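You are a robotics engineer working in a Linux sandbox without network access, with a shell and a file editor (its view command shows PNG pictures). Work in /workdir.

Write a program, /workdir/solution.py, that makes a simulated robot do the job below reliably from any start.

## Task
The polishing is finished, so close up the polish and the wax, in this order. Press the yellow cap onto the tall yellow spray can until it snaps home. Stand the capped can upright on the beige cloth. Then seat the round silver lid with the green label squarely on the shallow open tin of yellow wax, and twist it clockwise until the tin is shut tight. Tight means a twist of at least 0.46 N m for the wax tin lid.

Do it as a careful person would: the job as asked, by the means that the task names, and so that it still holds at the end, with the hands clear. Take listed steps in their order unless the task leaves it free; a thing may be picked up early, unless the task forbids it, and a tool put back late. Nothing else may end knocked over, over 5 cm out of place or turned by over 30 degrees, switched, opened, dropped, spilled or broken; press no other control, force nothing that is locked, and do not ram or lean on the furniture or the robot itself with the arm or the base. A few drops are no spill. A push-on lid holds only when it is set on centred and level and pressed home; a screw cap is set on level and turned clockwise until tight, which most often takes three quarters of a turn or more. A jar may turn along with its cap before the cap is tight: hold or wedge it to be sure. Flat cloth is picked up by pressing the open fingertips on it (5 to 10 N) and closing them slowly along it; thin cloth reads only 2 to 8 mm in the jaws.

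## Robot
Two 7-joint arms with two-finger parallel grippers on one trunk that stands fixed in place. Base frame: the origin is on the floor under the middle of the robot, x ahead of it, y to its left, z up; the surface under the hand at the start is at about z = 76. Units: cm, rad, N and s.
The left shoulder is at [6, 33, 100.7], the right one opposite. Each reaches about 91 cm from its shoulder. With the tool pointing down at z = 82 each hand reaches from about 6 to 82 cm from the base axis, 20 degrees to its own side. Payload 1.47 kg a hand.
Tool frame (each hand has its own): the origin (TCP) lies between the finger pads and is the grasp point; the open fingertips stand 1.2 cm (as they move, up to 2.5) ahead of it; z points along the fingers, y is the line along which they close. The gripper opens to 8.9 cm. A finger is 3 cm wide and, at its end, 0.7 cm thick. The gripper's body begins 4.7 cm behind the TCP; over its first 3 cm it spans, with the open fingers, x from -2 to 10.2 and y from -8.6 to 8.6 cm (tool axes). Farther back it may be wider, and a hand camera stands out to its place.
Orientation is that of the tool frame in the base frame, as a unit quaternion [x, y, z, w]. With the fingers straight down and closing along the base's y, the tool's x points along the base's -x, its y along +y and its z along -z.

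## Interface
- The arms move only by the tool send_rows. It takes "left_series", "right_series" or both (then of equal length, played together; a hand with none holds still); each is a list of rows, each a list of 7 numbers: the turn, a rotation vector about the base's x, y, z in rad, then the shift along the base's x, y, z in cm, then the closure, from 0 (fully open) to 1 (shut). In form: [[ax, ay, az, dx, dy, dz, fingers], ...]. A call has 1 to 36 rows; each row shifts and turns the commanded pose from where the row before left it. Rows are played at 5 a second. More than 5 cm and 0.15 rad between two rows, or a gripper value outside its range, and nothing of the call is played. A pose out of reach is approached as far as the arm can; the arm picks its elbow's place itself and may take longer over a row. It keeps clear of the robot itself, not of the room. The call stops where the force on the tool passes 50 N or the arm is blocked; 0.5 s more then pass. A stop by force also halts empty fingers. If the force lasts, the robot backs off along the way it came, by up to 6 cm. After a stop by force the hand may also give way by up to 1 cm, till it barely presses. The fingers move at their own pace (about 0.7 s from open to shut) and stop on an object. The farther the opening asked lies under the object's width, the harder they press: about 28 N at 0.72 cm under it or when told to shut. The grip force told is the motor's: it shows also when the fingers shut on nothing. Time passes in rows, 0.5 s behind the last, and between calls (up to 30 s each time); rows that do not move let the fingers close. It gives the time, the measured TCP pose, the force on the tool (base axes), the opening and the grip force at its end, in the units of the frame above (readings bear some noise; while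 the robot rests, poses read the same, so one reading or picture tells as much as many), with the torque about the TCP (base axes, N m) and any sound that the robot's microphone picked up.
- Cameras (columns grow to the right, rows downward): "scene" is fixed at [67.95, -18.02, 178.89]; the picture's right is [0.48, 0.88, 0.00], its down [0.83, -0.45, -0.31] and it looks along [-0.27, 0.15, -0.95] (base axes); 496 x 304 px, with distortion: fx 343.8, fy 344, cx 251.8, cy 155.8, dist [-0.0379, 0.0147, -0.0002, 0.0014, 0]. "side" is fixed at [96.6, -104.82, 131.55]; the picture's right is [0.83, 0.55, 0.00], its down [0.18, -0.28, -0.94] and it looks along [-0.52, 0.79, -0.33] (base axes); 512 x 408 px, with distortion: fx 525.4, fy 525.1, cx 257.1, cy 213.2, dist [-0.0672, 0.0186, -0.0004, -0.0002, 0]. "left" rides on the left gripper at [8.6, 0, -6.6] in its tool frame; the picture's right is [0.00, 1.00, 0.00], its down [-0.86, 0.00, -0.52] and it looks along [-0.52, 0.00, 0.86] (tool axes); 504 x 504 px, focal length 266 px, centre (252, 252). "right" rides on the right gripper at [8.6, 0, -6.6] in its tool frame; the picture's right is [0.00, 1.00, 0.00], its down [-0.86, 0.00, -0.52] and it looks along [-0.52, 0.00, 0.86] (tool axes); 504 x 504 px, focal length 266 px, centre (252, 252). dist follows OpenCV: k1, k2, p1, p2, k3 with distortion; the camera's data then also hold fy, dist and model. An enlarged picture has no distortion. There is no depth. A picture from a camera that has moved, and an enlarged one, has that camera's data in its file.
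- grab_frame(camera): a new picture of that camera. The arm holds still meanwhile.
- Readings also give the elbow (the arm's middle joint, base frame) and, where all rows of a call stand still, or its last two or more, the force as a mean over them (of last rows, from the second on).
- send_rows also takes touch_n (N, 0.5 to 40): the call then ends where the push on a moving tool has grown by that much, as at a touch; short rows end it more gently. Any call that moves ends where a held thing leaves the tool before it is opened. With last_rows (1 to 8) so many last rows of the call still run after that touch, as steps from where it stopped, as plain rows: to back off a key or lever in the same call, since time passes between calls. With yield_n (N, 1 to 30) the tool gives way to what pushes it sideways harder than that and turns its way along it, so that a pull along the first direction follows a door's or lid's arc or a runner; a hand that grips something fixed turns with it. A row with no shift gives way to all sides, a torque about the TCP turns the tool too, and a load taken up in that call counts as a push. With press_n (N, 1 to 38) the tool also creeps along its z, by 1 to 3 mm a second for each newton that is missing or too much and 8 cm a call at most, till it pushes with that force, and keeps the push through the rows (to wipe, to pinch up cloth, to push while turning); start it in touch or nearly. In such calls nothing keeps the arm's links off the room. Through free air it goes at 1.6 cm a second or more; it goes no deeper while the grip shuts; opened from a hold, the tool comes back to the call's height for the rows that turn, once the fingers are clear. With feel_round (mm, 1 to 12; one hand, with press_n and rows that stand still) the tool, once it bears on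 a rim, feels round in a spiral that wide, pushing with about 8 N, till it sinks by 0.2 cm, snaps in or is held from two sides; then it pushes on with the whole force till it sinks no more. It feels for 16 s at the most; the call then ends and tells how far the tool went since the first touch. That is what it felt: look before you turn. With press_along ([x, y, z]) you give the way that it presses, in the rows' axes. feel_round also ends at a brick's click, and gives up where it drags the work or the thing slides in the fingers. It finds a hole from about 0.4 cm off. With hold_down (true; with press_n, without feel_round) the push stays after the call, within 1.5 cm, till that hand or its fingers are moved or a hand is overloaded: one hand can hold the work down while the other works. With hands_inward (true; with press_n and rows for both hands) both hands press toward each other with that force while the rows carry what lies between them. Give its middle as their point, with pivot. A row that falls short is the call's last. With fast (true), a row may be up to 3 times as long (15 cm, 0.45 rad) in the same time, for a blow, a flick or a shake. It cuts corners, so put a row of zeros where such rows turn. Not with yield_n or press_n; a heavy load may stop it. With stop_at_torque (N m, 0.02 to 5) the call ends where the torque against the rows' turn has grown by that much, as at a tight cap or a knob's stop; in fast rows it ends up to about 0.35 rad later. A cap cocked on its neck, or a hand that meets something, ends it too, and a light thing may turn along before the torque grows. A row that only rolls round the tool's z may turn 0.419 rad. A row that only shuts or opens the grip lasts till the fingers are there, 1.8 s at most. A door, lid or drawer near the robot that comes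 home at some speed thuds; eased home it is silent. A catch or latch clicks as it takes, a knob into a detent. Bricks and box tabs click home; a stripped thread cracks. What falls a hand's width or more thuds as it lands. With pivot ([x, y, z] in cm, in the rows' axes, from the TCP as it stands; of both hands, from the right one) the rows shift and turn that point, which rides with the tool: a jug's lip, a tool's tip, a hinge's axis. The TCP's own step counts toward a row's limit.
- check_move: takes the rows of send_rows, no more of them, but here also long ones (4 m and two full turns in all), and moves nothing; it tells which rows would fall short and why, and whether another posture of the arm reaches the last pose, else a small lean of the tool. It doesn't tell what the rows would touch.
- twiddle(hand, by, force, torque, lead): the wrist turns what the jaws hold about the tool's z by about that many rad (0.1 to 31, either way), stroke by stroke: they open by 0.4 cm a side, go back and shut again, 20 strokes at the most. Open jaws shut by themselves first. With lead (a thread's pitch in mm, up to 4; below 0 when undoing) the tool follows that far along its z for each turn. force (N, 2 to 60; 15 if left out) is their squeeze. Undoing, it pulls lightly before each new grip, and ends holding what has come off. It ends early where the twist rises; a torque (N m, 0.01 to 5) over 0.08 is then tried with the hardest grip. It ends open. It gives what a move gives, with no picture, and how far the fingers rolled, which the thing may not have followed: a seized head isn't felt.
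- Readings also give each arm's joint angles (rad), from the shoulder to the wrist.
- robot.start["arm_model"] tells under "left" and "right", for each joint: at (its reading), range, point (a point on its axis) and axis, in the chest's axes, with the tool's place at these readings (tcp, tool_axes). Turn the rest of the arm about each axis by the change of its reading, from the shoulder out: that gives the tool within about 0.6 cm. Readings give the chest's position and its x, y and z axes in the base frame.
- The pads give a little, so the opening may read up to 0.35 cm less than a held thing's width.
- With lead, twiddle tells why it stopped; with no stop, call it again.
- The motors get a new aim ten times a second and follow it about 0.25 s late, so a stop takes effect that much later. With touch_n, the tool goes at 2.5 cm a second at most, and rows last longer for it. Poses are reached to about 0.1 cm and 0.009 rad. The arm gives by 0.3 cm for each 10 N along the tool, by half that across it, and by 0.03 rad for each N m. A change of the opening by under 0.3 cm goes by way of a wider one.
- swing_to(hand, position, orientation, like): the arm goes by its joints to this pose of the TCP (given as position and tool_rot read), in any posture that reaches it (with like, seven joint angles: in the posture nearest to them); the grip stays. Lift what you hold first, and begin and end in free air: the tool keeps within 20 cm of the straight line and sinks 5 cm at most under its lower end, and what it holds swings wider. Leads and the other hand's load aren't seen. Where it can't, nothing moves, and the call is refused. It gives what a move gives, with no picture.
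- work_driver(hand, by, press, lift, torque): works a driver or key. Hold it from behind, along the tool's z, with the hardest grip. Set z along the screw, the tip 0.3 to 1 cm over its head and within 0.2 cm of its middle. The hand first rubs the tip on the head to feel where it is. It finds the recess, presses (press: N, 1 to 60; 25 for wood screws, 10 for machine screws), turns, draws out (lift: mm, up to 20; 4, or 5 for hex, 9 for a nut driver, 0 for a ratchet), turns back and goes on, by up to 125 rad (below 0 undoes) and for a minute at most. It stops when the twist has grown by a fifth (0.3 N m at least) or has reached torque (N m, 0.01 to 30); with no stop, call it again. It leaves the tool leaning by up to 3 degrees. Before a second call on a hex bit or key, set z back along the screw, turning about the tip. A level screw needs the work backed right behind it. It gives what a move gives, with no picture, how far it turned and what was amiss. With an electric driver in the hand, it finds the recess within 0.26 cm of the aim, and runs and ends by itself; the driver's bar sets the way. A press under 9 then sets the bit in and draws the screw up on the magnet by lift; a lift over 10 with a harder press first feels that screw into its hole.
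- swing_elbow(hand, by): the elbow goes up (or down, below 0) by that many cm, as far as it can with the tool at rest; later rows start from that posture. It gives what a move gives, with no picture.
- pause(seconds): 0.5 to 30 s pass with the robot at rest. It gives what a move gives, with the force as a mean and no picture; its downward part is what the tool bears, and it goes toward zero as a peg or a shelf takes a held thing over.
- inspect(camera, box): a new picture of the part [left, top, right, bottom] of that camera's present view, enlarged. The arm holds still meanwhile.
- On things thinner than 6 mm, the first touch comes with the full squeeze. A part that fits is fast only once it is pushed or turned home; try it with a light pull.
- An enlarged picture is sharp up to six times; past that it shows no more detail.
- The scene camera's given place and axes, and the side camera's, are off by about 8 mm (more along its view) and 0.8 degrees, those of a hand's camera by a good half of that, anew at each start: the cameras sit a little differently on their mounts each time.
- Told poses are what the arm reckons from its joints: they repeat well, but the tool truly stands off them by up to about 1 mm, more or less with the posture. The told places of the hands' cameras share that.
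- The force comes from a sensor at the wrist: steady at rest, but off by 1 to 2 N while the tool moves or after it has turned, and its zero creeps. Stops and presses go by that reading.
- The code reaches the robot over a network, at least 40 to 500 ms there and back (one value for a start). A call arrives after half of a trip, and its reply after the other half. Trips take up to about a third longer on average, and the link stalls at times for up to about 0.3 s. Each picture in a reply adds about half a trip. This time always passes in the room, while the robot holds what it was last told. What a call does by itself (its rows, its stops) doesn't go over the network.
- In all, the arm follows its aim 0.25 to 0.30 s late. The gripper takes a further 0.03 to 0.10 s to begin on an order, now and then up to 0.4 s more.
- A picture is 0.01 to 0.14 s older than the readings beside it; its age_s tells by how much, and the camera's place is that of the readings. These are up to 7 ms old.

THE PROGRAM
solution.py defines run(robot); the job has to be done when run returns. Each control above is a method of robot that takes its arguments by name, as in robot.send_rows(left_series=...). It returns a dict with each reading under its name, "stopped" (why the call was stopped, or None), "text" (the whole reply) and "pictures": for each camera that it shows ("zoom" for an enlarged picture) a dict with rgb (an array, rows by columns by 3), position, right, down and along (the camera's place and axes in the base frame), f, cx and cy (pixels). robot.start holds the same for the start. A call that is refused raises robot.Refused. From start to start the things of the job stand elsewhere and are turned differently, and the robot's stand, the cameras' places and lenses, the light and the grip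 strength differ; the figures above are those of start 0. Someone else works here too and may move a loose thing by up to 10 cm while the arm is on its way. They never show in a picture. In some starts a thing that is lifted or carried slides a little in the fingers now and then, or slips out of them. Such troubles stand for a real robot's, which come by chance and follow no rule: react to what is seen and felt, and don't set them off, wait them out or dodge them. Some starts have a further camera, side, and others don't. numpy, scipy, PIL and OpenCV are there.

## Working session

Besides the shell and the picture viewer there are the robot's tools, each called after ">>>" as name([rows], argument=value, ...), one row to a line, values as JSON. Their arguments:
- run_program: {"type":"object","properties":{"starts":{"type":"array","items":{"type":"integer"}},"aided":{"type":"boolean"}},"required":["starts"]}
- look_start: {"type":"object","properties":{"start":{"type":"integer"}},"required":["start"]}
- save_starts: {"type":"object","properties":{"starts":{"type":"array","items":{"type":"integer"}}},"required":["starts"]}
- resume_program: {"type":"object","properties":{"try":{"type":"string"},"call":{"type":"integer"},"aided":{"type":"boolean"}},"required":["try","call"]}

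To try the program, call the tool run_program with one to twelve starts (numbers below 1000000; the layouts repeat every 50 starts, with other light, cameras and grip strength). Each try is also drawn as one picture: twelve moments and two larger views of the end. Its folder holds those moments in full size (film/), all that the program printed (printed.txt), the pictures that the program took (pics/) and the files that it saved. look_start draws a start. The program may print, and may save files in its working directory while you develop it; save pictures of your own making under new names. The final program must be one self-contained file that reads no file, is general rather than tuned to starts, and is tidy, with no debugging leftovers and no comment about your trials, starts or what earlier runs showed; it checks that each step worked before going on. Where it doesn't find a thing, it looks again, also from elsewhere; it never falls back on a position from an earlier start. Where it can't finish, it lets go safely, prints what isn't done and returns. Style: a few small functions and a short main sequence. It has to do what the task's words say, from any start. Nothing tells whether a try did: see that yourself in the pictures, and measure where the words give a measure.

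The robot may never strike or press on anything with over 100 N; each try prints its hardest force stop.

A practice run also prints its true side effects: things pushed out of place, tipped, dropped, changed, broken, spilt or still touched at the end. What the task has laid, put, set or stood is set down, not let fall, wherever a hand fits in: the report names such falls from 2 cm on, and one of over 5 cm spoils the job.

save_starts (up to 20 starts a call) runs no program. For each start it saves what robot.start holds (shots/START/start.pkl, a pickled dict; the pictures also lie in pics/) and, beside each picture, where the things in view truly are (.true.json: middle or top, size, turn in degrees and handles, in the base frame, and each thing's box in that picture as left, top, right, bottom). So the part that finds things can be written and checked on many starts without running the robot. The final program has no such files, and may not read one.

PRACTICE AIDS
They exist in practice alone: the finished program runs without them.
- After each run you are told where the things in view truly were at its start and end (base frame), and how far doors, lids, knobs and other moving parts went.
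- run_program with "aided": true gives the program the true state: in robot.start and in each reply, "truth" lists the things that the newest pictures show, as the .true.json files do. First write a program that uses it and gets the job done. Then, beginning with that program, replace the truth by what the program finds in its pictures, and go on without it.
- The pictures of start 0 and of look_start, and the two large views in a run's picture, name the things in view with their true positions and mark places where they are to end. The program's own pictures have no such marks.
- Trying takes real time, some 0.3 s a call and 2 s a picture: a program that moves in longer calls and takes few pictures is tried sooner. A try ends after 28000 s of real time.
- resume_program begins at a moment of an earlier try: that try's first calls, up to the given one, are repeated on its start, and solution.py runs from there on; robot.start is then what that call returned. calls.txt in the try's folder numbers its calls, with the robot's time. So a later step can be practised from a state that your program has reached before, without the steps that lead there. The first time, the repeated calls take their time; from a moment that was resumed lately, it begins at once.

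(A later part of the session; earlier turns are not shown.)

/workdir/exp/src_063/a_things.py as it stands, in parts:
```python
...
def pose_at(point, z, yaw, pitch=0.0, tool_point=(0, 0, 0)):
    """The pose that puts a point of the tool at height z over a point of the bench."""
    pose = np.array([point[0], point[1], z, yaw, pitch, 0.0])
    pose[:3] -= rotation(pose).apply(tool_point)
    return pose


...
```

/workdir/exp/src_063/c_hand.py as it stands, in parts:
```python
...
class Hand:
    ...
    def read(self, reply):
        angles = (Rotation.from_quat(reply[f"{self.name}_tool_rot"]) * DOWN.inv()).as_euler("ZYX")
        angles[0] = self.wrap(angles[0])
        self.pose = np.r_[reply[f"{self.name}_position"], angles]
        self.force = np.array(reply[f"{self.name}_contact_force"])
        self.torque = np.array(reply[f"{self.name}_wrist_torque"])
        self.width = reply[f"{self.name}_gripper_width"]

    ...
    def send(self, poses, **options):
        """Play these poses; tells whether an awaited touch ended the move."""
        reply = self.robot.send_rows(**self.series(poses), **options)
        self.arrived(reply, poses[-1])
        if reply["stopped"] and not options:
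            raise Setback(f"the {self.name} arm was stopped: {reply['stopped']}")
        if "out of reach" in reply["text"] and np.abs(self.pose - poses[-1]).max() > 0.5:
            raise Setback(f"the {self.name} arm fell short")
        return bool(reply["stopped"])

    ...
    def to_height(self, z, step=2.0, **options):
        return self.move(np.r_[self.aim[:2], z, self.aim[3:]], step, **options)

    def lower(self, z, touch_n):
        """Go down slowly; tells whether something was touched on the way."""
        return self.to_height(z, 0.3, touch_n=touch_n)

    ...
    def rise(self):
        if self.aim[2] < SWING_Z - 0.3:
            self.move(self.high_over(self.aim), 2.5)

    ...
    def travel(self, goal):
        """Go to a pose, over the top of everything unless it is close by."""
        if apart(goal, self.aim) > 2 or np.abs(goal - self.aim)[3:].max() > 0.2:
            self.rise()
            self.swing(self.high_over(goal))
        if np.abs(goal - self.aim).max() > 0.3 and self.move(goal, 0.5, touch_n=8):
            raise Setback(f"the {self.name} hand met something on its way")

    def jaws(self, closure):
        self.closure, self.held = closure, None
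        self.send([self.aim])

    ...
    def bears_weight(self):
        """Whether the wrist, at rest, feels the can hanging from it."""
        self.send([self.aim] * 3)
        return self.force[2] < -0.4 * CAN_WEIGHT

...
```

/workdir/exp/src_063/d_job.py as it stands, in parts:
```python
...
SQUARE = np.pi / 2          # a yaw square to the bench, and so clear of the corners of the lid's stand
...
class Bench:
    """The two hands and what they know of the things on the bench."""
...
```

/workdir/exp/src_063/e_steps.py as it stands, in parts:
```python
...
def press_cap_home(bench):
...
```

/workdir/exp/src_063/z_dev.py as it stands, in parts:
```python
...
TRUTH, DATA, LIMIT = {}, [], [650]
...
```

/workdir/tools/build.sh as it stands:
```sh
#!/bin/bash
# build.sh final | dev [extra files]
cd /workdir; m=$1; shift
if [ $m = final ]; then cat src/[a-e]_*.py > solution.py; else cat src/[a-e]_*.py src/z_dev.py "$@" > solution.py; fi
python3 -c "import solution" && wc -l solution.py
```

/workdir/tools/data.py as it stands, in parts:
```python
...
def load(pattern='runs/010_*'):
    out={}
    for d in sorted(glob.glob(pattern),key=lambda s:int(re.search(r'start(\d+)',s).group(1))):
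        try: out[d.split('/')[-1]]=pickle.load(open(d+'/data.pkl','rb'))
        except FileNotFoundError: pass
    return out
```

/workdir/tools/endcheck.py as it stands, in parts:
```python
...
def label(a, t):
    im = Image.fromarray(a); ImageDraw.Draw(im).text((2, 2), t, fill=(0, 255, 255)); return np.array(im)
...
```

View /workdir/exp/tin97b.png

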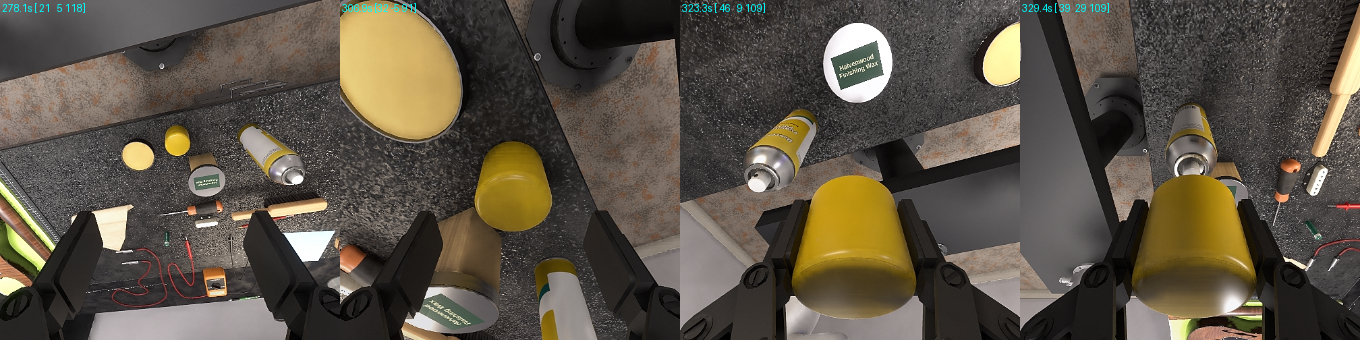

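>>> run_program(starts=[201,153,157,158,163,166,167,172,175,178,182,185])

```text
start 201: the program ran to its end; ended at 535 s after 279 calls; force stops 0; side effects: none; picture: runs/064_start201/film.png
truly, at the start (base frame, cm): furniture polish can middle [46.3, 43.7, 85.7], turned 28.0 degrees; polishing cloth middle [56.6, -27.0, 76.8], its own corners [[50.5, -14.0, 76.1], [58.4, -29.1, 76.1], [60.8, -39.9, 76.1], [70.4, -25.9, 76.1]], 70% lying open; wax tin middle [31.1, 8.7, 77.1], turned -85.0 degrees; wax tin lid middle [40.0, 8.0, 83.5], turned -90.0 degrees; lid middle [36.0, -20.0, 78.6], turned -90.0 degrees; maple test block middle [40.0, 8.0, 79.5], turned -90.0 degrees; bench brush middle [56.8, 26.9, 78.3], turned -90.0 degrees
truly, at the end (base frame, cm): furniture polish can middle [58.1, -27.8, 85.9], turned 28.0 degrees; polishing cloth middle [56.6, -27.0, 76.5], its own corners [[50.6, -13.9, 76.1], [58.2, -29.1, 76.0], [60.9, -39.9, 76.1], [70.4, -25.8, 76.3]], 70% lying open; wax tin middle [31.3, 9.1, 77.1], turned -102.0 degrees; lid middle [58.0, -27.6, 95.1], turned -92.0 degrees; guitar neck middle [58.9, -50.7, 78.7], turned -90.0 degrees; bench brush middle [56.8, 26.9, 78.3], turned -90.0 degrees
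truly, parts that move: second tuning key turns from 0 (shut) to 360 (open) degrees: 0 at the start, 0 to 0 on the way, 0 at the end; third tuning key turns from 0 (shut) to 360 (open) degrees: 0 at the start, 0 to 0 on the way, 0 at the end; fourth tuning key turns from 0 (shut) to 360 (open) degrees: -0 at the start, -0 to -0 on the way, -0 at the end; fifth tuning key turns from 0 (shut) to 360 (open) degrees: 0 at the start, 0 to 0 on the way, 0 at the end; first tuning key turns from 0 (shut) to 360 (open) degrees: 0 at the start, 0 to 0 on the way, 0 at the end
Done.

start 153: the program ran to its end; ended at 507 s after 262 calls; force stops 0; side effects: none; picture: runs/064_start153/film.png
truly, at the start (base frame, cm): furniture polish can middle [46.1, 43.3, 85.7], turned 76.0 degrees; polishing cloth middle [61.6, -22.0, 76.8], its own corners [[55.5, -9.0, 76.1], [63.4, -24.1, 76.1], [65.9, -34.9, 76.1], [75.4, -20.9, 76.1]], 70% lying open; wax tin middle [35.9, 1.3, 77.1], turned -46.0 degrees; wax tin lid middle [45.0, 13.0, 83.5], turned -90.0 degrees; maple test block middle [45.0, 13.0, 79.5], turned -90.0 degrees; lid middle [41.0, -15.0, 78.6], turned -90.0 degrees; bench brush middle [61.8, 31.9, 78.3], turned -90.0 degrees; cross screwdriver middle [59.5, 7.0, 77.5], turned -86.0 degrees
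truly, at the end (base frame, cm): furniture polish can middle [63.0, -22.2, 85.9], turned 82.0 degrees; polishing cloth middle [61.6, -22.0, 76.6], its own corners [[55.5, -9.0, 76.1], [63.2, -24.1, 76.0], [65.9, -34.9, 76.1], [75.4, -20.9, 76.3]], 70% lying open; wax tin middle [36.1, 1.7, 77.1], turned -57.0 degrees; lid middle [63.0, -21.9, 95.1], turned -90.0 degrees; guitar neck middle [63.9, -45.7, 78.7], turned -90.0 degrees
truly, parts that move: first tuning key turns from 0 (shut) to 360 (open) degrees: 0 at the start, 0 to 0 on the way, 0 at the end; second tuning key turns from 0 (shut) to 360 (open) degrees: 0 at the start, 0 to 0 on the way, 0 at the end; third tuning key turns from 0 (shut) to 360 (open) degrees: 0 at the start, 0 to 0 on the way, 0 at the end; fourth tuning key turns from 0 (shut) to 360 (open) degrees: -0 at the start, -0 to -0 on the way, -0 at the end
Setback: the spray can slid in the fingers
Done.

start 157: the program ran to its end; ended at 561 s after 260 calls; force stops 0; side effects: none; picture: runs/064_start157/film.png
truly, at the start (base frame, cm): furniture polish can middle [47.5, 41.3, 85.7], turned 20.0 degrees; polishing cloth middle [66.6, -27.0, 76.8], its own corners [[60.5, -14.0, 76.1], [68.4, -29.1, 76.1], [70.8, -39.9, 76.1], [80.4, -25.9, 76.1]], 70% lying open; wax tin middle [43.6, -10.1, 77.1], turned 37.0 degrees; wax tin lid middle [50.0, 8.0, 83.5], turned -90.0 degrees; lid middle [46.0, -20.0, 78.6], turned -90.0 degrees; maple test block middle [50.0, 8.0, 79.5], turned -90.0 degrees
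truly, at the end (base frame, cm): furniture polish can middle [67.4, -27.2, 85.9], turned 20.0 degrees; polishing cloth middle [66.6, -27.0, 76.6], its own corners [[60.6, -13.9, 76.1], [68.1, -29.2, 76.0], [70.9, -40.0, 76.1], [80.4, -25.9, 76.2]], 70% lying open; wax tin middle [43.9, -10.1, 77.1], turned 26.0 degrees; lid middle [67.4, -27.0, 95.1], turned -90.0 degrees; wax tin lid middle [43.9, -10.1, 78.1], turned 157.0 degrees
truly, parts that move: third tuning key turns from 0 (shut) to 360 (open) degrees: 0 at the start, 0 to 0 on the way, 0 at the end; first tuning key turns from 0 (shut) to 360 (open) degrees: 0 at the start, 0 to 0 on the way, 0 at the end; second tuning key turns from 0 (shut) to 360 (open) degrees: 0 at the start, 0 to 0 on the way, 0 at the end; fourth tuning key turns from 0 (shut) to 360 (open) degrees: -0 at the start, -0 to -0 on the way, -0 at the end
Done.

start 158: the program ran to its end; ended at 684 s after 342 calls; force stops 0; side effects: none; picture: runs/064_start158/film.png
truly, at the start (base frame, cm): furniture polish can middle [47.6, 34.7, 85.7], turned 156.0 degrees; polishing cloth middle [56.6, -27.0, 76.8], its own corners [[50.5, -14.0, 76.1], [58.4, -29.1, 76.1], [60.8, -39.9, 76.1], [70.4, -25.9, 76.1]], 70% lying open; wax tin middle [36.5, -1.8, 77.1], turned -105.0 degrees; wax tin lid middle [40.0, 8.0, 83.5], turned -90.0 degrees; maple test block middle [40.0, 8.0, 79.5], turned -90.0 degrees; bench brush middle [56.8, 26.9, 78.3], turned -90.0 degrees; lid middle [36.0, -20.0, 78.6], turned -90.0 degrees; cross screwdriver middle [54.5, 2.0, 77.5], turned -86.0 degrees; pencil middle [64.5, 25.5, 76.4], turned -81.0 degrees; spare pickup middle [60.5, 7.0, 76.8], turned -90.0 degrees
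truly, at the end (base frame, cm): furniture polish can middle [57.6, -27.5, 85.9], turned 151.0 degrees; polishing cloth middle [56.6, -27.0, 76.6], its own corners [[50.6, -13.9, 76.1], [58.1, -29.2, 76.0], [60.9, -40.0, 76.1], [70.4, -25.9, 76.1]], 70% lying open; wax tin middle [36.8, -1.5, 77.1], turned -115.0 degrees; lid middle [57.6, -27.5, 95.1], turned -91.0 degrees; guitar neck middle [58.9, -50.7, 78.7], turned -90.0 degrees; bench brush middle [56.8, 26.9, 78.3], turned -90.0 degrees
truly, parts that move: second tuning key turns from 0 (shut) to 360 (open) degrees: 0 at the start, 0 to 0 on the way, 0 at the end; third tuning key turns from 0 (shut) to 360 (open) degrees: 0 at the start, 0 to 0 on the way, 0 at the end; first tuning key turns from 0 (shut) to 360 (open) degrees: 0 at the start, 0 to 0 on the way, 0 at the end; fourth tuning key turns from 0 (shut) to 360 (open) degrees: -0 at the start, -0 to -0 on the way, -0 at the end; fifth tuning key turns from 0 (shut) to 360 (open) degrees: 0 at the start, 0 to 0 on the way, 0 at the end
Setback: the spray can slipped out of the fingers
Setback: the capped can slid in the fingers
Done.

start 163: the program ran to its end; ended at 508 s after 233 calls; force stops 0; side effects: none; picture: runs/064_start163/film.png
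truly, at the start (base frame, cm): furniture polish can middle [40.2, 15.2, 85.7], turned 145.0 degrees; polishing cloth middle [66.6, -27.0, 76.8], its own corners [[60.5, -14.0, 76.1], [68.4, -29.1, 76.1], [70.8, -39.9, 76.1], [80.4, -25.9, 76.1]], 70% lying open; wax tin middle [45.8, -9.6, 77.1], turned 175.0 degrees; wax tin lid middle [50.0, 8.0, 83.5], turned -90.0 degrees; maple test block middle [50.0, 8.0, 79.5], turned -90.0 degrees; lid middle [46.0, -20.0, 78.6], turned -90.0 degrees; cross screwdriver middle [64.5, 2.0, 77.5], turned -86.0 degrees
truly, at the end (base frame, cm): furniture polish can middle [67.6, -27.4, 85.9], turned 146.0 degrees; polishing cloth middle [66.7, -27.0, 76.6], its own corners [[60.6, -13.9, 76.1], [68.1, -29.2, 76.0], [70.9, -40.0, 76.1], [80.4, -25.9, 76.1]], 70% lying open; wax tin middle [46.0, -9.6, 77.1], turned 167.0 degrees; lid middle [67.5, -27.2, 95.3], turned -85.0 degrees; wax tin lid middle [46.0, -9.6, 78.1], turned 160.0 degrees
truly, parts that move: first tuning key turns from 0 (shut) to 360 (open) degrees: 0 at the start, 0 to 0 on the way, 0 at the end; second tuning key turns from 0 (shut) to 360 (open) degrees: 0 at the start, 0 to 0 on the way, 0 at the end; third tuning key turns from 0 (shut) to 360 (open) degrees: 0 at the start, 0 to 0 on the way, 0 at the end; fourth tuning key turns from 0 (shut) to 360 (open) degrees: -0 at the start, -0 to -0 on the way, -0 at the end
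Done.

start 166: the program ran to its end; ended at 701 s after 344 calls; force stops 0; side effects: none; picture: runs/064_start166/film.png
truly, at the start (base frame, cm): furniture polish can middle [45.0, 40.1, 85.7], turned -172.0 degrees; polishing cloth middle [56.6, -32.0, 76.8], its own corners [[50.6, -19.0, 76.1], [58.4, -34.1, 76.1], [60.9, -44.9, 76.1], [70.4, -30.9, 76.1]], 70% lying open; wax tin middle [40.5, -15.5, 77.1], turned 14.0 degrees; wax tin lid middle [40.0, 3.0, 83.5], turned -90.0 degrees; maple test block middle [40.0, 3.0, 79.5], turned -90.0 degrees; lid middle [36.0, -25.0, 78.6], turned -90.0 degrees; bench brush middle [56.8, 21.9, 78.3], turned -90.0 degrees; cross screwdriver middle [54.5, -3.0, 77.5], turned -86.0 degrees
truly, at the end (base frame, cm): furniture polish can middle [57.5, -32.2, 85.9], turned -170.0 degrees; polishing cloth middle [56.7, -32.0, 76.5], its own corners [[50.6, -18.9, 76.1], [58.2, -34.1, 76.0], [60.9, -44.9, 76.1], [70.4, -30.8, 76.2]], 70% lying open; wax tin middle [40.7, -15.4, 77.1], turned 7.0 degrees; lid middle [57.4, -32.0, 95.1], turned -82.0 degrees; wax tin lid middle [40.7, -15.4, 78.1], turned 172.0 degrees
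truly, parts that move: tools drawer slides from 0 (shut) to 400 (open) mm: 0 at the start, 0 to 0 on the way, 0 at the end; first tuning key turns from 0 (shut) to 360 (open) degrees: 0 at the start, 0 to 0 on the way, 0 at the end; second tuning key turns from 0 (shut) to 360 (open) degrees: 0 at the start, 0 to 0 on the way, 0 at the end; third tuning key turns from 0 (shut) to 360 (open) degrees: 0 at the start, 0 to 0 on the way, 0 at the end; fourth tuning key turns from 0 (shut) to 360 (open) degrees: -0 at the start, -0 to -0 on the way, -0 at the end; fifth tuning key turns from 0 (shut) to 360 (open) degrees: 0 at the start, 0 to 0 on the way, 0 at the end
Setback: the spray can slipped out of the fingers
Setback: the spray can slipped out of the fingers
Setback: the capped can slid down to the bench
Done.

start 167: the program ran to its end; ended at 573 s after 279 calls; force stops 0; side effects: none; picture: runs/064_start167/film.png
truly, at the start (base frame, cm): furniture polish can middle [44.7, 19.8, 85.7], turned 14.0 degrees; polishing cloth middle [61.6, -27.0, 76.8], its own corners [[55.5, -14.0, 76.1], [63.4, -29.1, 76.1], [65.8, -39.9, 76.1], [75.4, -25.9, 76.1]], 70% lying open; wax tin middle [38.3, -8.2, 77.1], turned 136.0 degrees; wax tin lid middle [45.0, 8.0, 83.5], turned -90.0 degrees; maple test block middle [45.0, 8.0, 79.5], turned -90.0 degrees; lid middle [41.0, -20.0, 78.6], turned -90.0 degrees; cross screwdriver middle [59.5, 2.0, 77.5], turned -86.0 degrees
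truly, at the end (base frame, cm): furniture polish can middle [62.6, -27.3, 85.9], turned 14.0 degrees; polishing cloth middle [61.6, -27.0, 76.6], its own corners [[55.6, -13.9, 76.1], [63.1, -29.2, 76.0], [65.9, -39.9, 76.1], [75.4, -25.9, 76.1]], 70% lying open; wax tin middle [38.5, -8.0, 77.1], turned 112.0 degrees; lid middle [62.5, -27.1, 95.1], turned -90.0 degrees; wax tin lid middle [38.5, -8.0, 78.1], turned 116.0 degrees
truly, parts that move: first tuning key turns from 0 (shut) to 360 (open) degrees: 0 at the start, 0 to 0 on the way, 0 at the end; second tuning key turns from 0 (shut) to 360 (open) degrees: 0 at the start, 0 to 0 on the way, 0 at the end; third tuning key turns from 0 (shut) to 360 (open) degrees: 0 at the start, 0 to 0 on the way, 0 at the end; fourth tuning key turns from 0 (shut) to 360 (open) degrees: -0 at the start, -0 to -0 on the way, -0 at the end
Done.

start 172: the program ran to its end; ended at 547 s after 262 calls; force stops 0; side effects: none; picture: runs/064_start172/film.png
truly, at the start (base frame, cm): furniture polish can middle [49.8, 50.6, 85.7], turned 57.0 degrees; polishing cloth middle [66.6, -22.0, 76.8], its own corners [[60.5, -9.0, 76.1], [68.4, -24.1, 76.1], [70.9, -34.9, 76.1], [80.4, -20.9, 76.1]], 70% lying open; wax tin middle [46.0, -2.7, 77.1], turned -45.0 degrees; wax tin lid middle [50.0, 13.0, 83.5], turned -90.0 degrees; lid middle [46.0, -15.0, 78.6], turned -90.0 degrees; maple test block middle [50.0, 13.0, 79.5], turned -90.0 degrees; bench brush middle [66.8, 31.9, 78.3], turned -90.0 degrees
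truly, at the end (base frame, cm): furniture polish can middle [67.5, -22.1, 85.9], turned 57.0 degrees; polishing cloth middle [66.6, -22.0, 76.6], its own corners [[60.6, -8.9, 76.1], [68.1, -24.2, 76.0], [70.9, -35.0, 76.1], [80.4, -20.9, 76.1]], 70% lying open; wax tin middle [46.4, -2.6, 77.1], turned -58.0 degrees; lid middle [67.4, -21.8, 95.1], turned -90.0 degrees
truly, parts that move: first tuning key turns from 0 (shut) to 360 (open) degrees: 0 at the start, 0 to 0 on the way, 0 at the end; second tuning key turns from 0 (shut) to 360 (open) degrees: 0 at the start, 0 to 0 on the way, 0 at the end; third tuning key turns from 0 (shut) to 360 (open) degrees: 0 at the start, 0 to 0 on the way, 0 at the end; fourth tuning key turns from 0 (shut) to 360 (open) degrees: -0 at the start, -0 to -0 on the way, -0 at the end; fifth tuning key turns from 0 (shut) to 360 (open) degrees: 0 at the start, 0 to 0 on the way, 0 at the end
Done.

start 175: the program ran to its end; ended at 493 s after 232 calls; force stops 0; side effects: none; picture: runs/064_start175/film.png
truly, at the start (base frame, cm): furniture polish can middle [38.0, 16.6, 85.7], turned 2.0 degrees; polishing cloth middle [61.6, -27.0, 76.8], its own corners [[55.5, -14.0, 76.1], [63.4, -29.1, 76.1], [65.8, -39.9, 76.1], [75.4, -25.9, 76.1]], 70% lying open; wax tin middle [40.9, -5.2, 77.1], turned -178.0 degrees; wax tin lid middle [45.0, 8.0, 83.5], turned -90.0 degrees; lid middle [41.0, -20.0, 78.6], turned -90.0 degrees; maple test block middle [45.0, 8.0, 79.5], turned -90.0 degrees
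truly, at the end (base frame, cm): furniture polish can middle [62.5, -27.3, 85.9], turned 2.0 degrees; polishing cloth middle [61.7, -27.0, 76.6], its own corners [[55.6, -13.9, 76.1], [63.1, -29.2, 76.0], [65.9, -40.0, 76.1], [75.4, -25.9, 76.1]], 70% lying open; wax tin middle [41.2, -5.2, 77.1], turned 173.0 degrees; lid middle [62.5, -27.1, 95.3], turned -90.0 degrees; wax tin lid middle [41.2, -5.2, 78.1], turned 159.0 degrees
truly, parts that move: first tuning key turns from 0 (shut) to 360 (open) degrees: 0 at the start, 0 to 0 on the way, 0 at the end; second tuning key turns from 0 (shut) to 360 (open) degrees: 0 at the start, 0 to 0 on the way, 0 at the end; third tuning key turns from 0 (shut) to 360 (open) degrees: 0 at the start, 0 to 0 on the way, 0 at the end; fourth tuning key turns from 0 (shut) to 360 (open) degrees: -0 at the start, -0 to -0 on the way, -0 at the end; fifth tuning key turns from 0 (shut) to 360 (open) degrees: 0 at the start, 0 to 0 on the way, 0 at the end
Done.

start 178: the program ran to its end; ended at 592 s after 301 calls; force stops 0; side effects: none; picture: runs/064_start178/film.png
truly, at the start (base frame, cm): furniture polish can middle [49.5, 33.6, 85.7], turned 39.0 degrees; polishing cloth middle [56.6, -32.0, 76.8], its own corners [[50.5, -19.0, 76.1], [58.4, -34.1, 76.1], [60.8, -44.9, 76.1], [70.4, -30.9, 76.1]], 70% lying open; wax tin middle [33.1, -9.2, 77.1], turned -33.0 degrees; wax tin lid middle [40.0, 3.0, 83.5], turned -90.0 degrees; lid middle [36.0, -25.0, 78.6], turned -90.0 degrees; maple test block middle [40.0, 3.0, 79.5], turned -90.0 degrees; bench brush middle [56.8, 21.9, 78.3], turned -90.0 degrees; cross screwdriver middle [54.5, -3.0, 77.5], turned -86.0 degrees
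truly, at the end (base frame, cm): furniture polish can middle [57.6, -32.3, 85.9], turned 44.0 degrees; polishing cloth middle [56.6, -31.9, 76.5], its own corners [[50.6, -18.8, 76.1], [58.0, -34.1, 76.0], [60.9, -44.9, 76.2], [70.4, -30.8, 76.1]], 70% lying open; wax tin middle [33.5, -9.0, 77.1], turned -44.0 degrees; lid middle [57.5, -32.1, 95.1], turned -95.0 degrees; wax tin lid middle [33.5, -9.0, 78.1], turned 160.0 degrees
truly, parts that move: second tuning key turns from 0 (shut) to 360 (open) degrees: 0 at the start, 0 to 0 on the way, 0 at the end; third tuning key turns from 0 (shut) to 360 (open) degrees: 0 at the start, 0 to 0 on the way, 0 at the end; first tuning key turns from 0 (shut) to 360 (open) degrees: 0 at the start, 0 to 0 on the way, 0 at the end; fourth tuning key turns from 0 (shut) to 360 (open) degrees: -0 at the start, -0 to -0 on the way, -0 at the end
Setback: the capped can slid in the fingers
Done.

start 182: the program ran to its end; ended at 496 s after 263 calls; force stops 0; side effects: none; picture: runs/064_start182/film.png
truly, at the start (base frame, cm): furniture polish can middle [37.1, 34.3, 85.7], turned -74.0 degrees; polishing cloth middle [61.6, -32.0, 76.8], its own corners [[55.5, -19.0, 76.1], [63.4, -34.1, 76.1], [65.8, -44.9, 76.1], [75.4, -30.9, 76.1]], 70% lying open; wax tin middle [47.3, -8.4, 77.1], turned -139.0 degrees; wax tin lid middle [45.0, 3.0, 83.5], turned -90.0 degrees; lid middle [41.0, -25.0, 78.6], turned -90.0 degrees; maple test block middle [45.0, 3.0, 79.5], turned -90.0 degrees
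truly, at the end (base frame, cm): furniture polish can middle [62.6, -32.9, 85.9], turned -74.0 degrees; polishing cloth middle [61.7, -32.0, 76.5], its own corners [[55.6, -18.9, 76.1], [63.1, -34.2, 76.0], [65.9, -45.0, 76.1], [75.4, -30.9, 76.2]], 70% lying open; wax tin middle [47.4, -8.5, 77.1], turned -156.0 degrees; lid middle [62.5, -32.7, 95.1], turned -91.0 degrees; wax tin lid middle [47.4, -8.5, 78.1], turned 150.0 degrees
truly, parts that move: first tuning key turns from 0 (shut) to 360 (open) degrees: 0 at the start, 0 to 0 on the way, 0 at the end; second tuning key turns from 0 (shut) to 360 (open) degrees: 0 at the start, 0 to 0 on the way, 0 at the end; third tuning key turns from 0 (shut) to 360 (open) degrees: 0 at the start, 0 to 0 on the way, 0 at the end; fourth tuning key turns from 0 (shut) to 360 (open) degrees: -0 at the start, -0 to -0 on the way, -0 at the end; fifth tuning key turns from 0 (shut) to 360 (open) degrees: 0 at the start, 0 to 0 on the way, 0 at the end
Done.

start 185: the program ran to its end; ended at 599 s after 327 calls; force stops 0; side effects: none; picture: runs/064_start185/film.png
truly, at the start (base frame, cm): furniture polish can middle [43.7, 31.7, 85.7], turned -52.0 degrees; polishing cloth middle [56.6, -32.0, 76.8], its own corners [[50.5, -19.0, 76.1], [58.4, -34.1, 76.1], [60.8, -44.9, 76.1], [70.4, -30.9, 76.1]], 70% lying open; wax tin middle [39.7, -6.0, 77.1], turned -2.0 degrees; wax tin lid middle [40.0, 3.0, 83.5], turned -90.0 degrees; lid middle [36.0, -25.0, 78.6], turned -90.0 degrees; maple test block middle [40.0, 3.0, 79.5], turned -90.0 degrees; bench brush middle [56.8, 21.9, 78.3], turned -90.0 degrees
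truly, at the end (base frame, cm): furniture polish can middle [58.1, -32.2, 85.9], turned -45.0 degrees; polishing cloth middle [56.7, -32.0, 76.6], its own corners [[50.6, -18.9, 76.1], [58.2, -34.1, 76.0], [60.9, -44.9, 76.1], [70.4, -30.9, 76.2]], 70% lying open; wax tin middle [39.9, -5.9, 77.1], turned -9.0 degrees; lid middle [58.0, -32.0, 95.1], turned -90.0 degrees; wax tin lid middle [39.9, -5.9, 78.1], turned 126.0 degrees
truly, parts that move: first tuning key turns from 0 (shut) to 360 (open) degrees: 0 at the start, 0 to 0 on the way, 0 at the end; second tuning key turns from 0 (shut) to 360 (open) degrees: 0 at the start, 0 to 0 on the way, 0 at the end; third tuning key turns from 0 (shut) to 360 (open) degrees: 0 at the start, 0 to 0 on the way, 0 at the end; fourth tuning key turns from 0 (shut) to 360 (open) degrees: -0 at the start, -0 to -0 on the way, -0 at the end; fifth tuning key turns from 0 (shut) to 360 (open) degrees: 0 at the start, 0 to 0 on the way, 0 at the end
Setback: the spray can slipped out of the fingers
Setback: the spray can slipped out of the fingers
Setback: the spray can slid in the fingers
Done.
```

```bash
cd /workdir && python3 - <<'EOF'
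import glob, pickle, os
for f in sorted(glob.glob('runs/0[3-9]*/data.pkl')):
    if os.path.getsize(f) < 1e6: continue
    D = pickle.load(open(f, 'rb')); out = []
    for d in D:
        T = d['truth']
        if 'lid' in T and 'furniture polish can' in T and T['lid']['centre'][2] > 94:
            a, b = T['lid']['centre'], T['furniture polish can']['centre']
            if abs(a[0] - b[0]) + abs(a[1] - b[1]) < 1 and a[2] - b[2] < 11:
                v = (a[2], b[2])
                if not out or out[-1] != v: out.append(v)
    print(f[5:-9], out)
EOF
grep -h "heard" runs/062_*/printed.txt | sed 's/ q \[.*\]//' | cut -c1-260 | head; awk '$1>45 && $1<125' runs/064_start163/calls.txt | tr '\n' ';' | sed 's/send_rows/r/g; s/ s / /g'
```

```text
033_start63 [(95.1, 85.9)]
034_start63 [(95.1, 85.9)]
039_start101 [(95.3, 85.9)]
040_start101 [(95.3, 85.9)]
050_start40 [(95.1, 85.7)]
050_start41 [(95.1, 85.7)]
050_start45 [(95.1, 85.7)]
055_start49 [(95.1, 85.9)]
056_start49 [(95.1, 85.9)]
058_start101 []
058_start104 []
058_start105 []
058_start133 []
058_start49 []
059_start101 []
059_start104 []
059_start105 []
059_start133 []
062_start119 [(95.1, 85.7), (95.0, 85.7), (98.4, 89.2), (95.1, 85.9)]
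062_start130 [(95.1, 85.7), (95.0, 85.7), (98.4, 89.1), (95.0, 85.7), (98.4, 89.2), (95.1, 85.9)]
062_start142 [(95.1, 85.7), (95.0, 85.7), (98.4, 89.2), (95.0, 85.7), (98.3, 89.1), (95.1, 85.9)]
   r 138.2 [50.05 11.36 99.96 -1.58 -0.02  0.02] f [-2.3 -3.4 26.2] t [0.21 0.12 0.02] w 0.0 21.7 press_n=27 heard: snap
   r 347.8 [ 36.91  19.85 100.    -1.57  -0.02   0.02] f [-2.  -3.7 27.3] t [0.13 0.05 0.02] w 0.0 19.6 press_n=27 heard: snap
   r 216.6 [39.2  18.97 99.98 -1.57 -0.03  0.02] f [-1.8 -3.3 27.5] t [0.19 0.05 0.02] w 0.0 18.4 press_n=27 heard: snap
46 86.0 swing_to;47 86.3 grab_frame;48 87.9 swing_to;49 88.2 inspect;50 91.3 r;51 91.6 inspect;52 94.9 r;53 95.2 inspect;54 98.2 r;55 98.6 inspect;56 101.5 r;57 102.8 r;58 106.9 swing_to;59 115.0 r;60 117.7 r;61 118.0 grab_frame;62 119.3 r;63 123.3 r;64 125.4 r;65 127.1 r;66 132.2 r;67 132.5 grab_frame;68 138.0 r;69 138.3 grab_frame;70 140.3 r;71 146.5 r;72 148.0 r;73 151.8 r;74 152.2 grab_frame;75 153.9 r;76 155.5 r;77 160.4 r;78 164.9 r;79 168.3 r;80 169.9 r;81 172.5 swing_to;82 172.8 grab_frame;83 174.3 swing_to;84 174.6 inspect;85 177.8 r;86 178.1 inspect;87 181.6 r;88 181.9 inspect;89 185.1 r;90 185.5 inspect;91 187.2 r;92 194.0 swing_to;93 194.3 grab_frame;94 196.2 r;95 199.9 swing_to;96 203.1 r;97 203.4 grab_frame;98 204.7 r;99 210.2 r;100 212.2 r;101 213.9 r;102 215.3 r;103 224.4 r;104 225.9 r;105 226.2 grab_frame;106 228.9 r;107 230.4 r;108 240.5 r;109 242.0 r;110 242.3 grab_frame;111 253.7 r;112 255.2 r;113 255.5 grab_frame;114 258.0 r;115 261.7 r;116 263.2 r;117 265.4 r;118 267.9 swing_to;119 268.2 grab_frame;120 270.1 swing_to;121 270.4 inspect;122 273.5 r;123 273.8 inspect;124 277.0 r;
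```

```bash
cd /workdir && cat > exp/pull.py <<'EOF'


def experiment(robot):
    bench = Bench(robot); hand, can, cap = bench.right, bench.capped_can, bench.cap
    def show(tag):
        robot.grab_frame(camera='scene'); robot.grab_frame(camera='right')
        print('##', tag, *[{k: v for k, v in TRUTH[n].items() if k not in ('box', 'name', 'handles')} for n in ('lid', 'furniture polish can')], sep='\n## ')
    hand.travel(pose_at((62, -27), 108, -0.3)); show('as left')
    c = np.array(TRUTH['lid']['centre'])
    hand.travel(pose_at(c, 101, -SQUARE)); hand.to_height(c[2] + 1.3, 0.5); hand.jaws(1)
    hand.to_height(c[2] + 3, 0.3); print('## weight', hand.bears_weight(), hand.force); show('lifted by the cap alone')
    hand.lower(c[2], 5); hand.jaws(0); hand.rise(); show('set down')
    can.centre = np.r_[TRUTH['lid']['centre'][:2], 87.0]
    press_cap_home(bench); show('pressed again'); print('##', bench.sounds)
EOF
bash tools/build.sh dev exp/pull.py; tail -2 runs/064_start163/calls.txt
```

```text
1274 solution.py
232 506.4 s send_rows
233 508.0 s send_rows
```

>>> resume_program(try="064_start163", call=233, aided=true)

```text
start 163: the program ran to its end; ended at 508 s after 0 calls; force stops 0; side effects: none; picture: runs/065_start163/film.png
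truly, at the start (base frame, cm): furniture polish can middle [40.2, 15.2, 85.7], turned 145.0 degrees; polishing cloth middle [66.6, -27.0, 76.8], its own corners [[60.5, -14.0, 76.1], [68.4, -29.1, 76.1], [70.8, -39.9, 76.1], [80.4, -25.9, 76.1]], 70% lying open; wax tin middle [45.8, -9.6, 77.1], turned 175.0 degrees; wax tin lid middle [50.0, 8.0, 83.5], turned -90.0 degrees; maple test block middle [50.0, 8.0, 79.5], turned -90.0 degrees; lid middle [46.0, -20.0, 78.6], turned -90.0 degrees; cross screwdriver middle [64.5, 2.0, 77.5], turned -86.0 degrees
truly, at the end (base frame, cm): furniture polish can middle [67.6, -27.4, 85.9], turned 146.0 degrees; polishing cloth middle [66.7, -27.0, 76.6], its own corners [[60.6, -13.9, 76.1], [68.1, -29.2, 76.0], [70.9, -40.0, 76.1], [80.4, -25.9, 76.1]], 70% lying open; wax tin middle [46.0, -9.6, 77.1], turned 167.0 degrees; lid middle [67.5, -27.2, 95.3], turned -85.0 degrees; wax tin lid middle [46.0, -9.6, 78.1], turned 160.0 degrees
truly, parts that move: first tuning key turns from 0 (shut) to 360 (open) degrees: 0 at the start, 0 to 0 on the way, 0 at the end; second tuning key turns from 0 (shut) to 360 (open) degrees: 0 at the start, 0 to 0 on the way, 0 at the end; third tuning key turns from 0 (shut) to 360 (open) degrees: 0 at the start, 0 to 0 on the way, 0 at the end
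```

```bash
cd /workdir && cp exp/final_063.py solution.py; r=$(ls -d runs/*_start163 | tail -1); echo $r; grep -E "^##|CRASH|heard" $r/printed.txt | cut -c1-260
```

```text
runs/065_start163
# CRASH Traceback (most recent call last):
```

```bash
cd /workdir; head -24 runs/065_start163/printed.txt | cut -c1-160 | tail -8; python3 - <<'EOF'
s = open('exp/pull.py').read()
s = s.replace("    bench = Bench(robot);", "    robot.start = dict(robot.start, pictures={n: robot.grab_frame(camera=n)['pictures'][n] for n in ('left', 'right')})\n    bench = Bench(robot);")
open('exp/pull.py', 'w').write(s)
EOF
bash tools/build.sh dev exp/pull.py
```

```text
  File "solution.py", line 1242, in view_of
    v = _view_of(self, reply, camera); picture = reply['pictures'][camera]
  File "solution.py", line 522, in view_of
    view = View(self.listen(reply)["pictures"][camera], self.mount, self.gains)
                ~~~~~~~~~~~~~~~~~~~~~~~~~~~~~~^^^^^^^^
KeyError: 'right'

                                                                                                                                                                
1275 solution.py
```

>>> resume_program(try="064_start163", call=233, aided=true)

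```text
start 163: the program ran to its end; ended at 553 s after 25 calls; force stops 0; side effects: polish/cap is still touched; picture: runs/066_start163/film.png
truly, at the start (base frame, cm): furniture polish can middle [40.2, 15.2, 85.7], turned 145.0 degrees; polishing cloth middle [66.6, -27.0, 76.8], its own corners [[60.5, -14.0, 76.1], [68.4, -29.1, 76.1], [70.8, -39.9, 76.1], [80.4, -25.9, 76.1]], 70% lying open; wax tin middle [45.8, -9.6, 77.1], turned 175.0 degrees; wax tin lid middle [50.0, 8.0, 83.5], turned -90.0 degrees; maple test block middle [50.0, 8.0, 79.5], turned -90.0 degrees; lid middle [46.0, -20.0, 78.6], turned -90.0 degrees; cross screwdriver middle [64.5, 2.0, 77.5], turned -86.0 degrees
truly, at the end (base frame, cm): furniture polish can middle [67.8, -28.0, 86.0], turned 146.0 degrees; polishing cloth middle [66.7, -27.0, 76.5], its own corners [[60.6, -13.9, 76.1], [68.1, -29.2, 76.1], [70.9, -40.0, 76.1], [80.4, -25.9, 76.1]], 70% lying open; wax tin middle [46.0, -9.6, 77.1], turned 167.0 degrees; lid middle [67.8, -27.6, 95.3], turned -85.0 degrees; guitar end jack plug middle [80.0, -23.0, 76.7], turned 179.0 degrees; amp end jack plug middle [87.0, -23.0, 76.7], turned 178.0 degrees; guitar neck middle [68.9, -50.7, 78.7], turned -90.0 degrees; penlight battery middle [74.0, -6.5, 78.5], turned -90.0 degrees; wax tin lid middle [46.0, -9.6, 78.1], turned 160.0 degrees; cross screwdriver middle [64.5, 2.0, 77.5], turned -86.0 degrees; first tuning key middle [88.6, -55.4, 79.6], turned to 0.0 degrees (shut 0.0, open 360.0); red test probe middle [82.5, -0.5, 76.5], turned -90.0 degrees; second tuning key middle [91.0, -54.7, 79.6], turned to 0.0 degrees (shut 0.0, open 360.0); third tuning key middle [93.3, -54.0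, 79.5], turned to 0.0 degrees (shut 0.0, open 360.0); fourth tuning key middle [95.7, -53.3, 79.5], turned to -0.0 degrees (shut 0.0, open 360.0); spare pickup middle [70.5, 7.0, 76.8], turned -90.0 degrees
truly, parts that move: first tuning key turns from 0 (shut) to 360 (open) degrees: 0 at the start, 0 to 0 on the way, 0 at the end; second tuning key turns from 0 (shut) to 360 (open) degrees: 0 at the start, 0 to 0 on the way, 0 at the end; third tuning key turns from 0 (shut) to 360 (open) degrees: 0 at the start, 0 to 0 on the way, 0 at the end; fourth tuning key turns from 0 (shut) to 360 (open) degrees: -0 at the start, -0 to -0 on the way, -0 at the end
```

```bash
cd /workdir && cp exp/final_063.py solution.py; r=$(ls -d runs/*_start163 | tail -1); echo $r; grep -E "^##|CRASH|Error|heard" $r/printed.txt | cut -c1-260
```

```text
runs/066_start163
##
## as left
## {'centre': [67.5, -27.2, 95.3], 'size': [5.7, 5.7, 5.2], 'yaw': -85.0, 'tilt': 1, 'foot_top_z': [92.6, 97.9]}
## {'centre': [67.6, -27.4, 85.9], 'size': [5.7, 5.7, 19.5], 'yaw': 146.0, 'tilt': 1, 'foot_top_z': [76.1, 95.8]}
## weight True [ 0.2  0.  -3.1]
##
## lifted by the cap alone
## {'centre': [67.5, -27.2, 96.9], 'size': [5.7, 5.7, 5.2], 'yaw': -85.0, 'tilt': 1, 'foot_top_z': [94.2, 99.6]}
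## {'centre': [67.6, -27.4, 87.6], 'size': [5.7, 5.7, 19.5], 'yaw': 146.0, 'tilt': 1, 'foot_top_z': [77.7, 97.4]}
##
## set down
## {'centre': [67.5, -27.3, 95.2], 'size': [5.7, 5.7, 5.2], 'yaw': -85.0, 'tilt': 1, 'foot_top_z': [92.5, 97.9]}
## {'centre': [67.7, -27.4, 85.9], 'size': [5.7, 5.7, 19.5], 'yaw': 146.0, 'tilt': 1, 'foot_top_z': [76.1, 95.8]}
##
## pressed again
## {'centre': [67.8, -27.6, 95.3], 'size': [5.7, 5.7, 5.2], 'yaw': -85.0, 'tilt': 3, 'foot_top_z': [92.5, 98.0]}
## {'centre': [67.8, -28.0, 86.0], 'size': [5.7, 5.7, 19.5], 'yaw': 146.0, 'tilt': 3, 'foot_top_z': [76.0, 95.9]}
## []
```

```bash
cd /workdir && cmp solution.py runs/064_start185/solution.py && cmp solution.py runs/063_start87/solution.py && echo "solution.py is the tested file"; grep -nE "open\(|pickle|truth|imwrite|start [0-9]|print\(" solution.py; cat > tools/end064.py <<'EOF'
import sys, glob, json, os; sys.path.insert(0, '.'); sys.path.insert(0, 'tools')
exec(open('tools/endcheck.py').read().split('rows = []')[0])
ends = {201: (31.3, 9.1), 153: (36.1, 1.7), 157: (43.9, -10.1), 158: (36.8, -1.5), 163: (46, -9.6), 166: (40.7, -15.4), 167: (38.5, -8), 172: (46.4, -2.6), 175: (41.2, -5.2), 178: (33.5, -9), 182: (47.4, -8.5), 185: (39.9, -5.9)}
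a, b, c = [], [], []
for s in ends:
    r = f'runs/064_start{s}'
    a.append(label(cv2.resize(np.array(Image.open(sorted(glob.glob(r + '/film/*'))[-1]).convert('RGB')), (372, 232), interpolation=cv2.INTER_AREA), str(s)))
    z = sorted(glob.glob(r + '/pics/*_zoom.png'))
    b.append(label(cv2.resize(load(z[-2])['rgb'], (124, 124), interpolation=cv2.INTER_AREA), str(s)))
    c.append(label(cv2.resize(load(z[-6])['rgb'], (124, 124), interpolation=cv2.INTER_AREA), str(s)))
Image.fromarray(np.vstack([np.hstack(a[i:i + 4]) for i in (0, 4, 8)] + [np.hstack(b), np.hstack(c)])).save('exp/end064.png')
EOF
python3 tools/end064.py; cat runs/06[34]_*/printed.txt | sort | uniq -c; grep -l Setback runs/06[34]_*/printed.txt | wc -l; grep -l "slipped out" runs/06[34]_*/printed.txt | wc -l
```

```text
solution.py is the tested file
1179:            print(f"Setback: {setback}")
1193:    print("Not done: " + ", ".join(undone) if undone else "Done.")
     24 Done.
      1 Setback: the capped can slid down to the bench
      5 Setback: the capped can slid in the fingers
      3 Setback: the spray can slid in the fingers
      5 Setback: the spray can slipped out of the fingers
      1 Setback: the yellow cap slid in the fingers
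10
3
```

View /workdir/exp/end064.png

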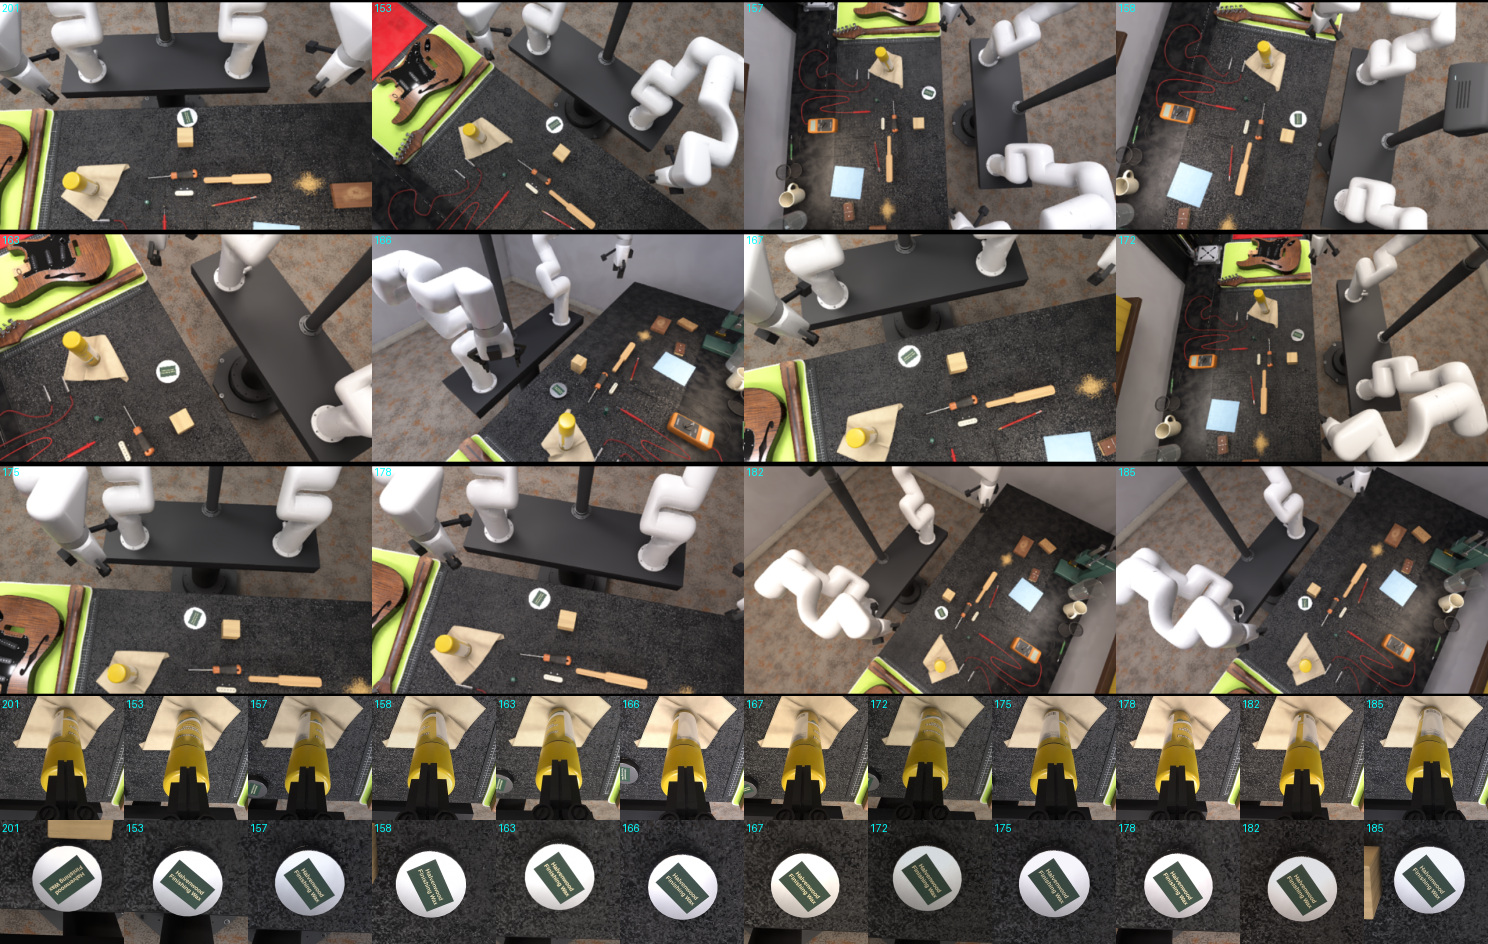

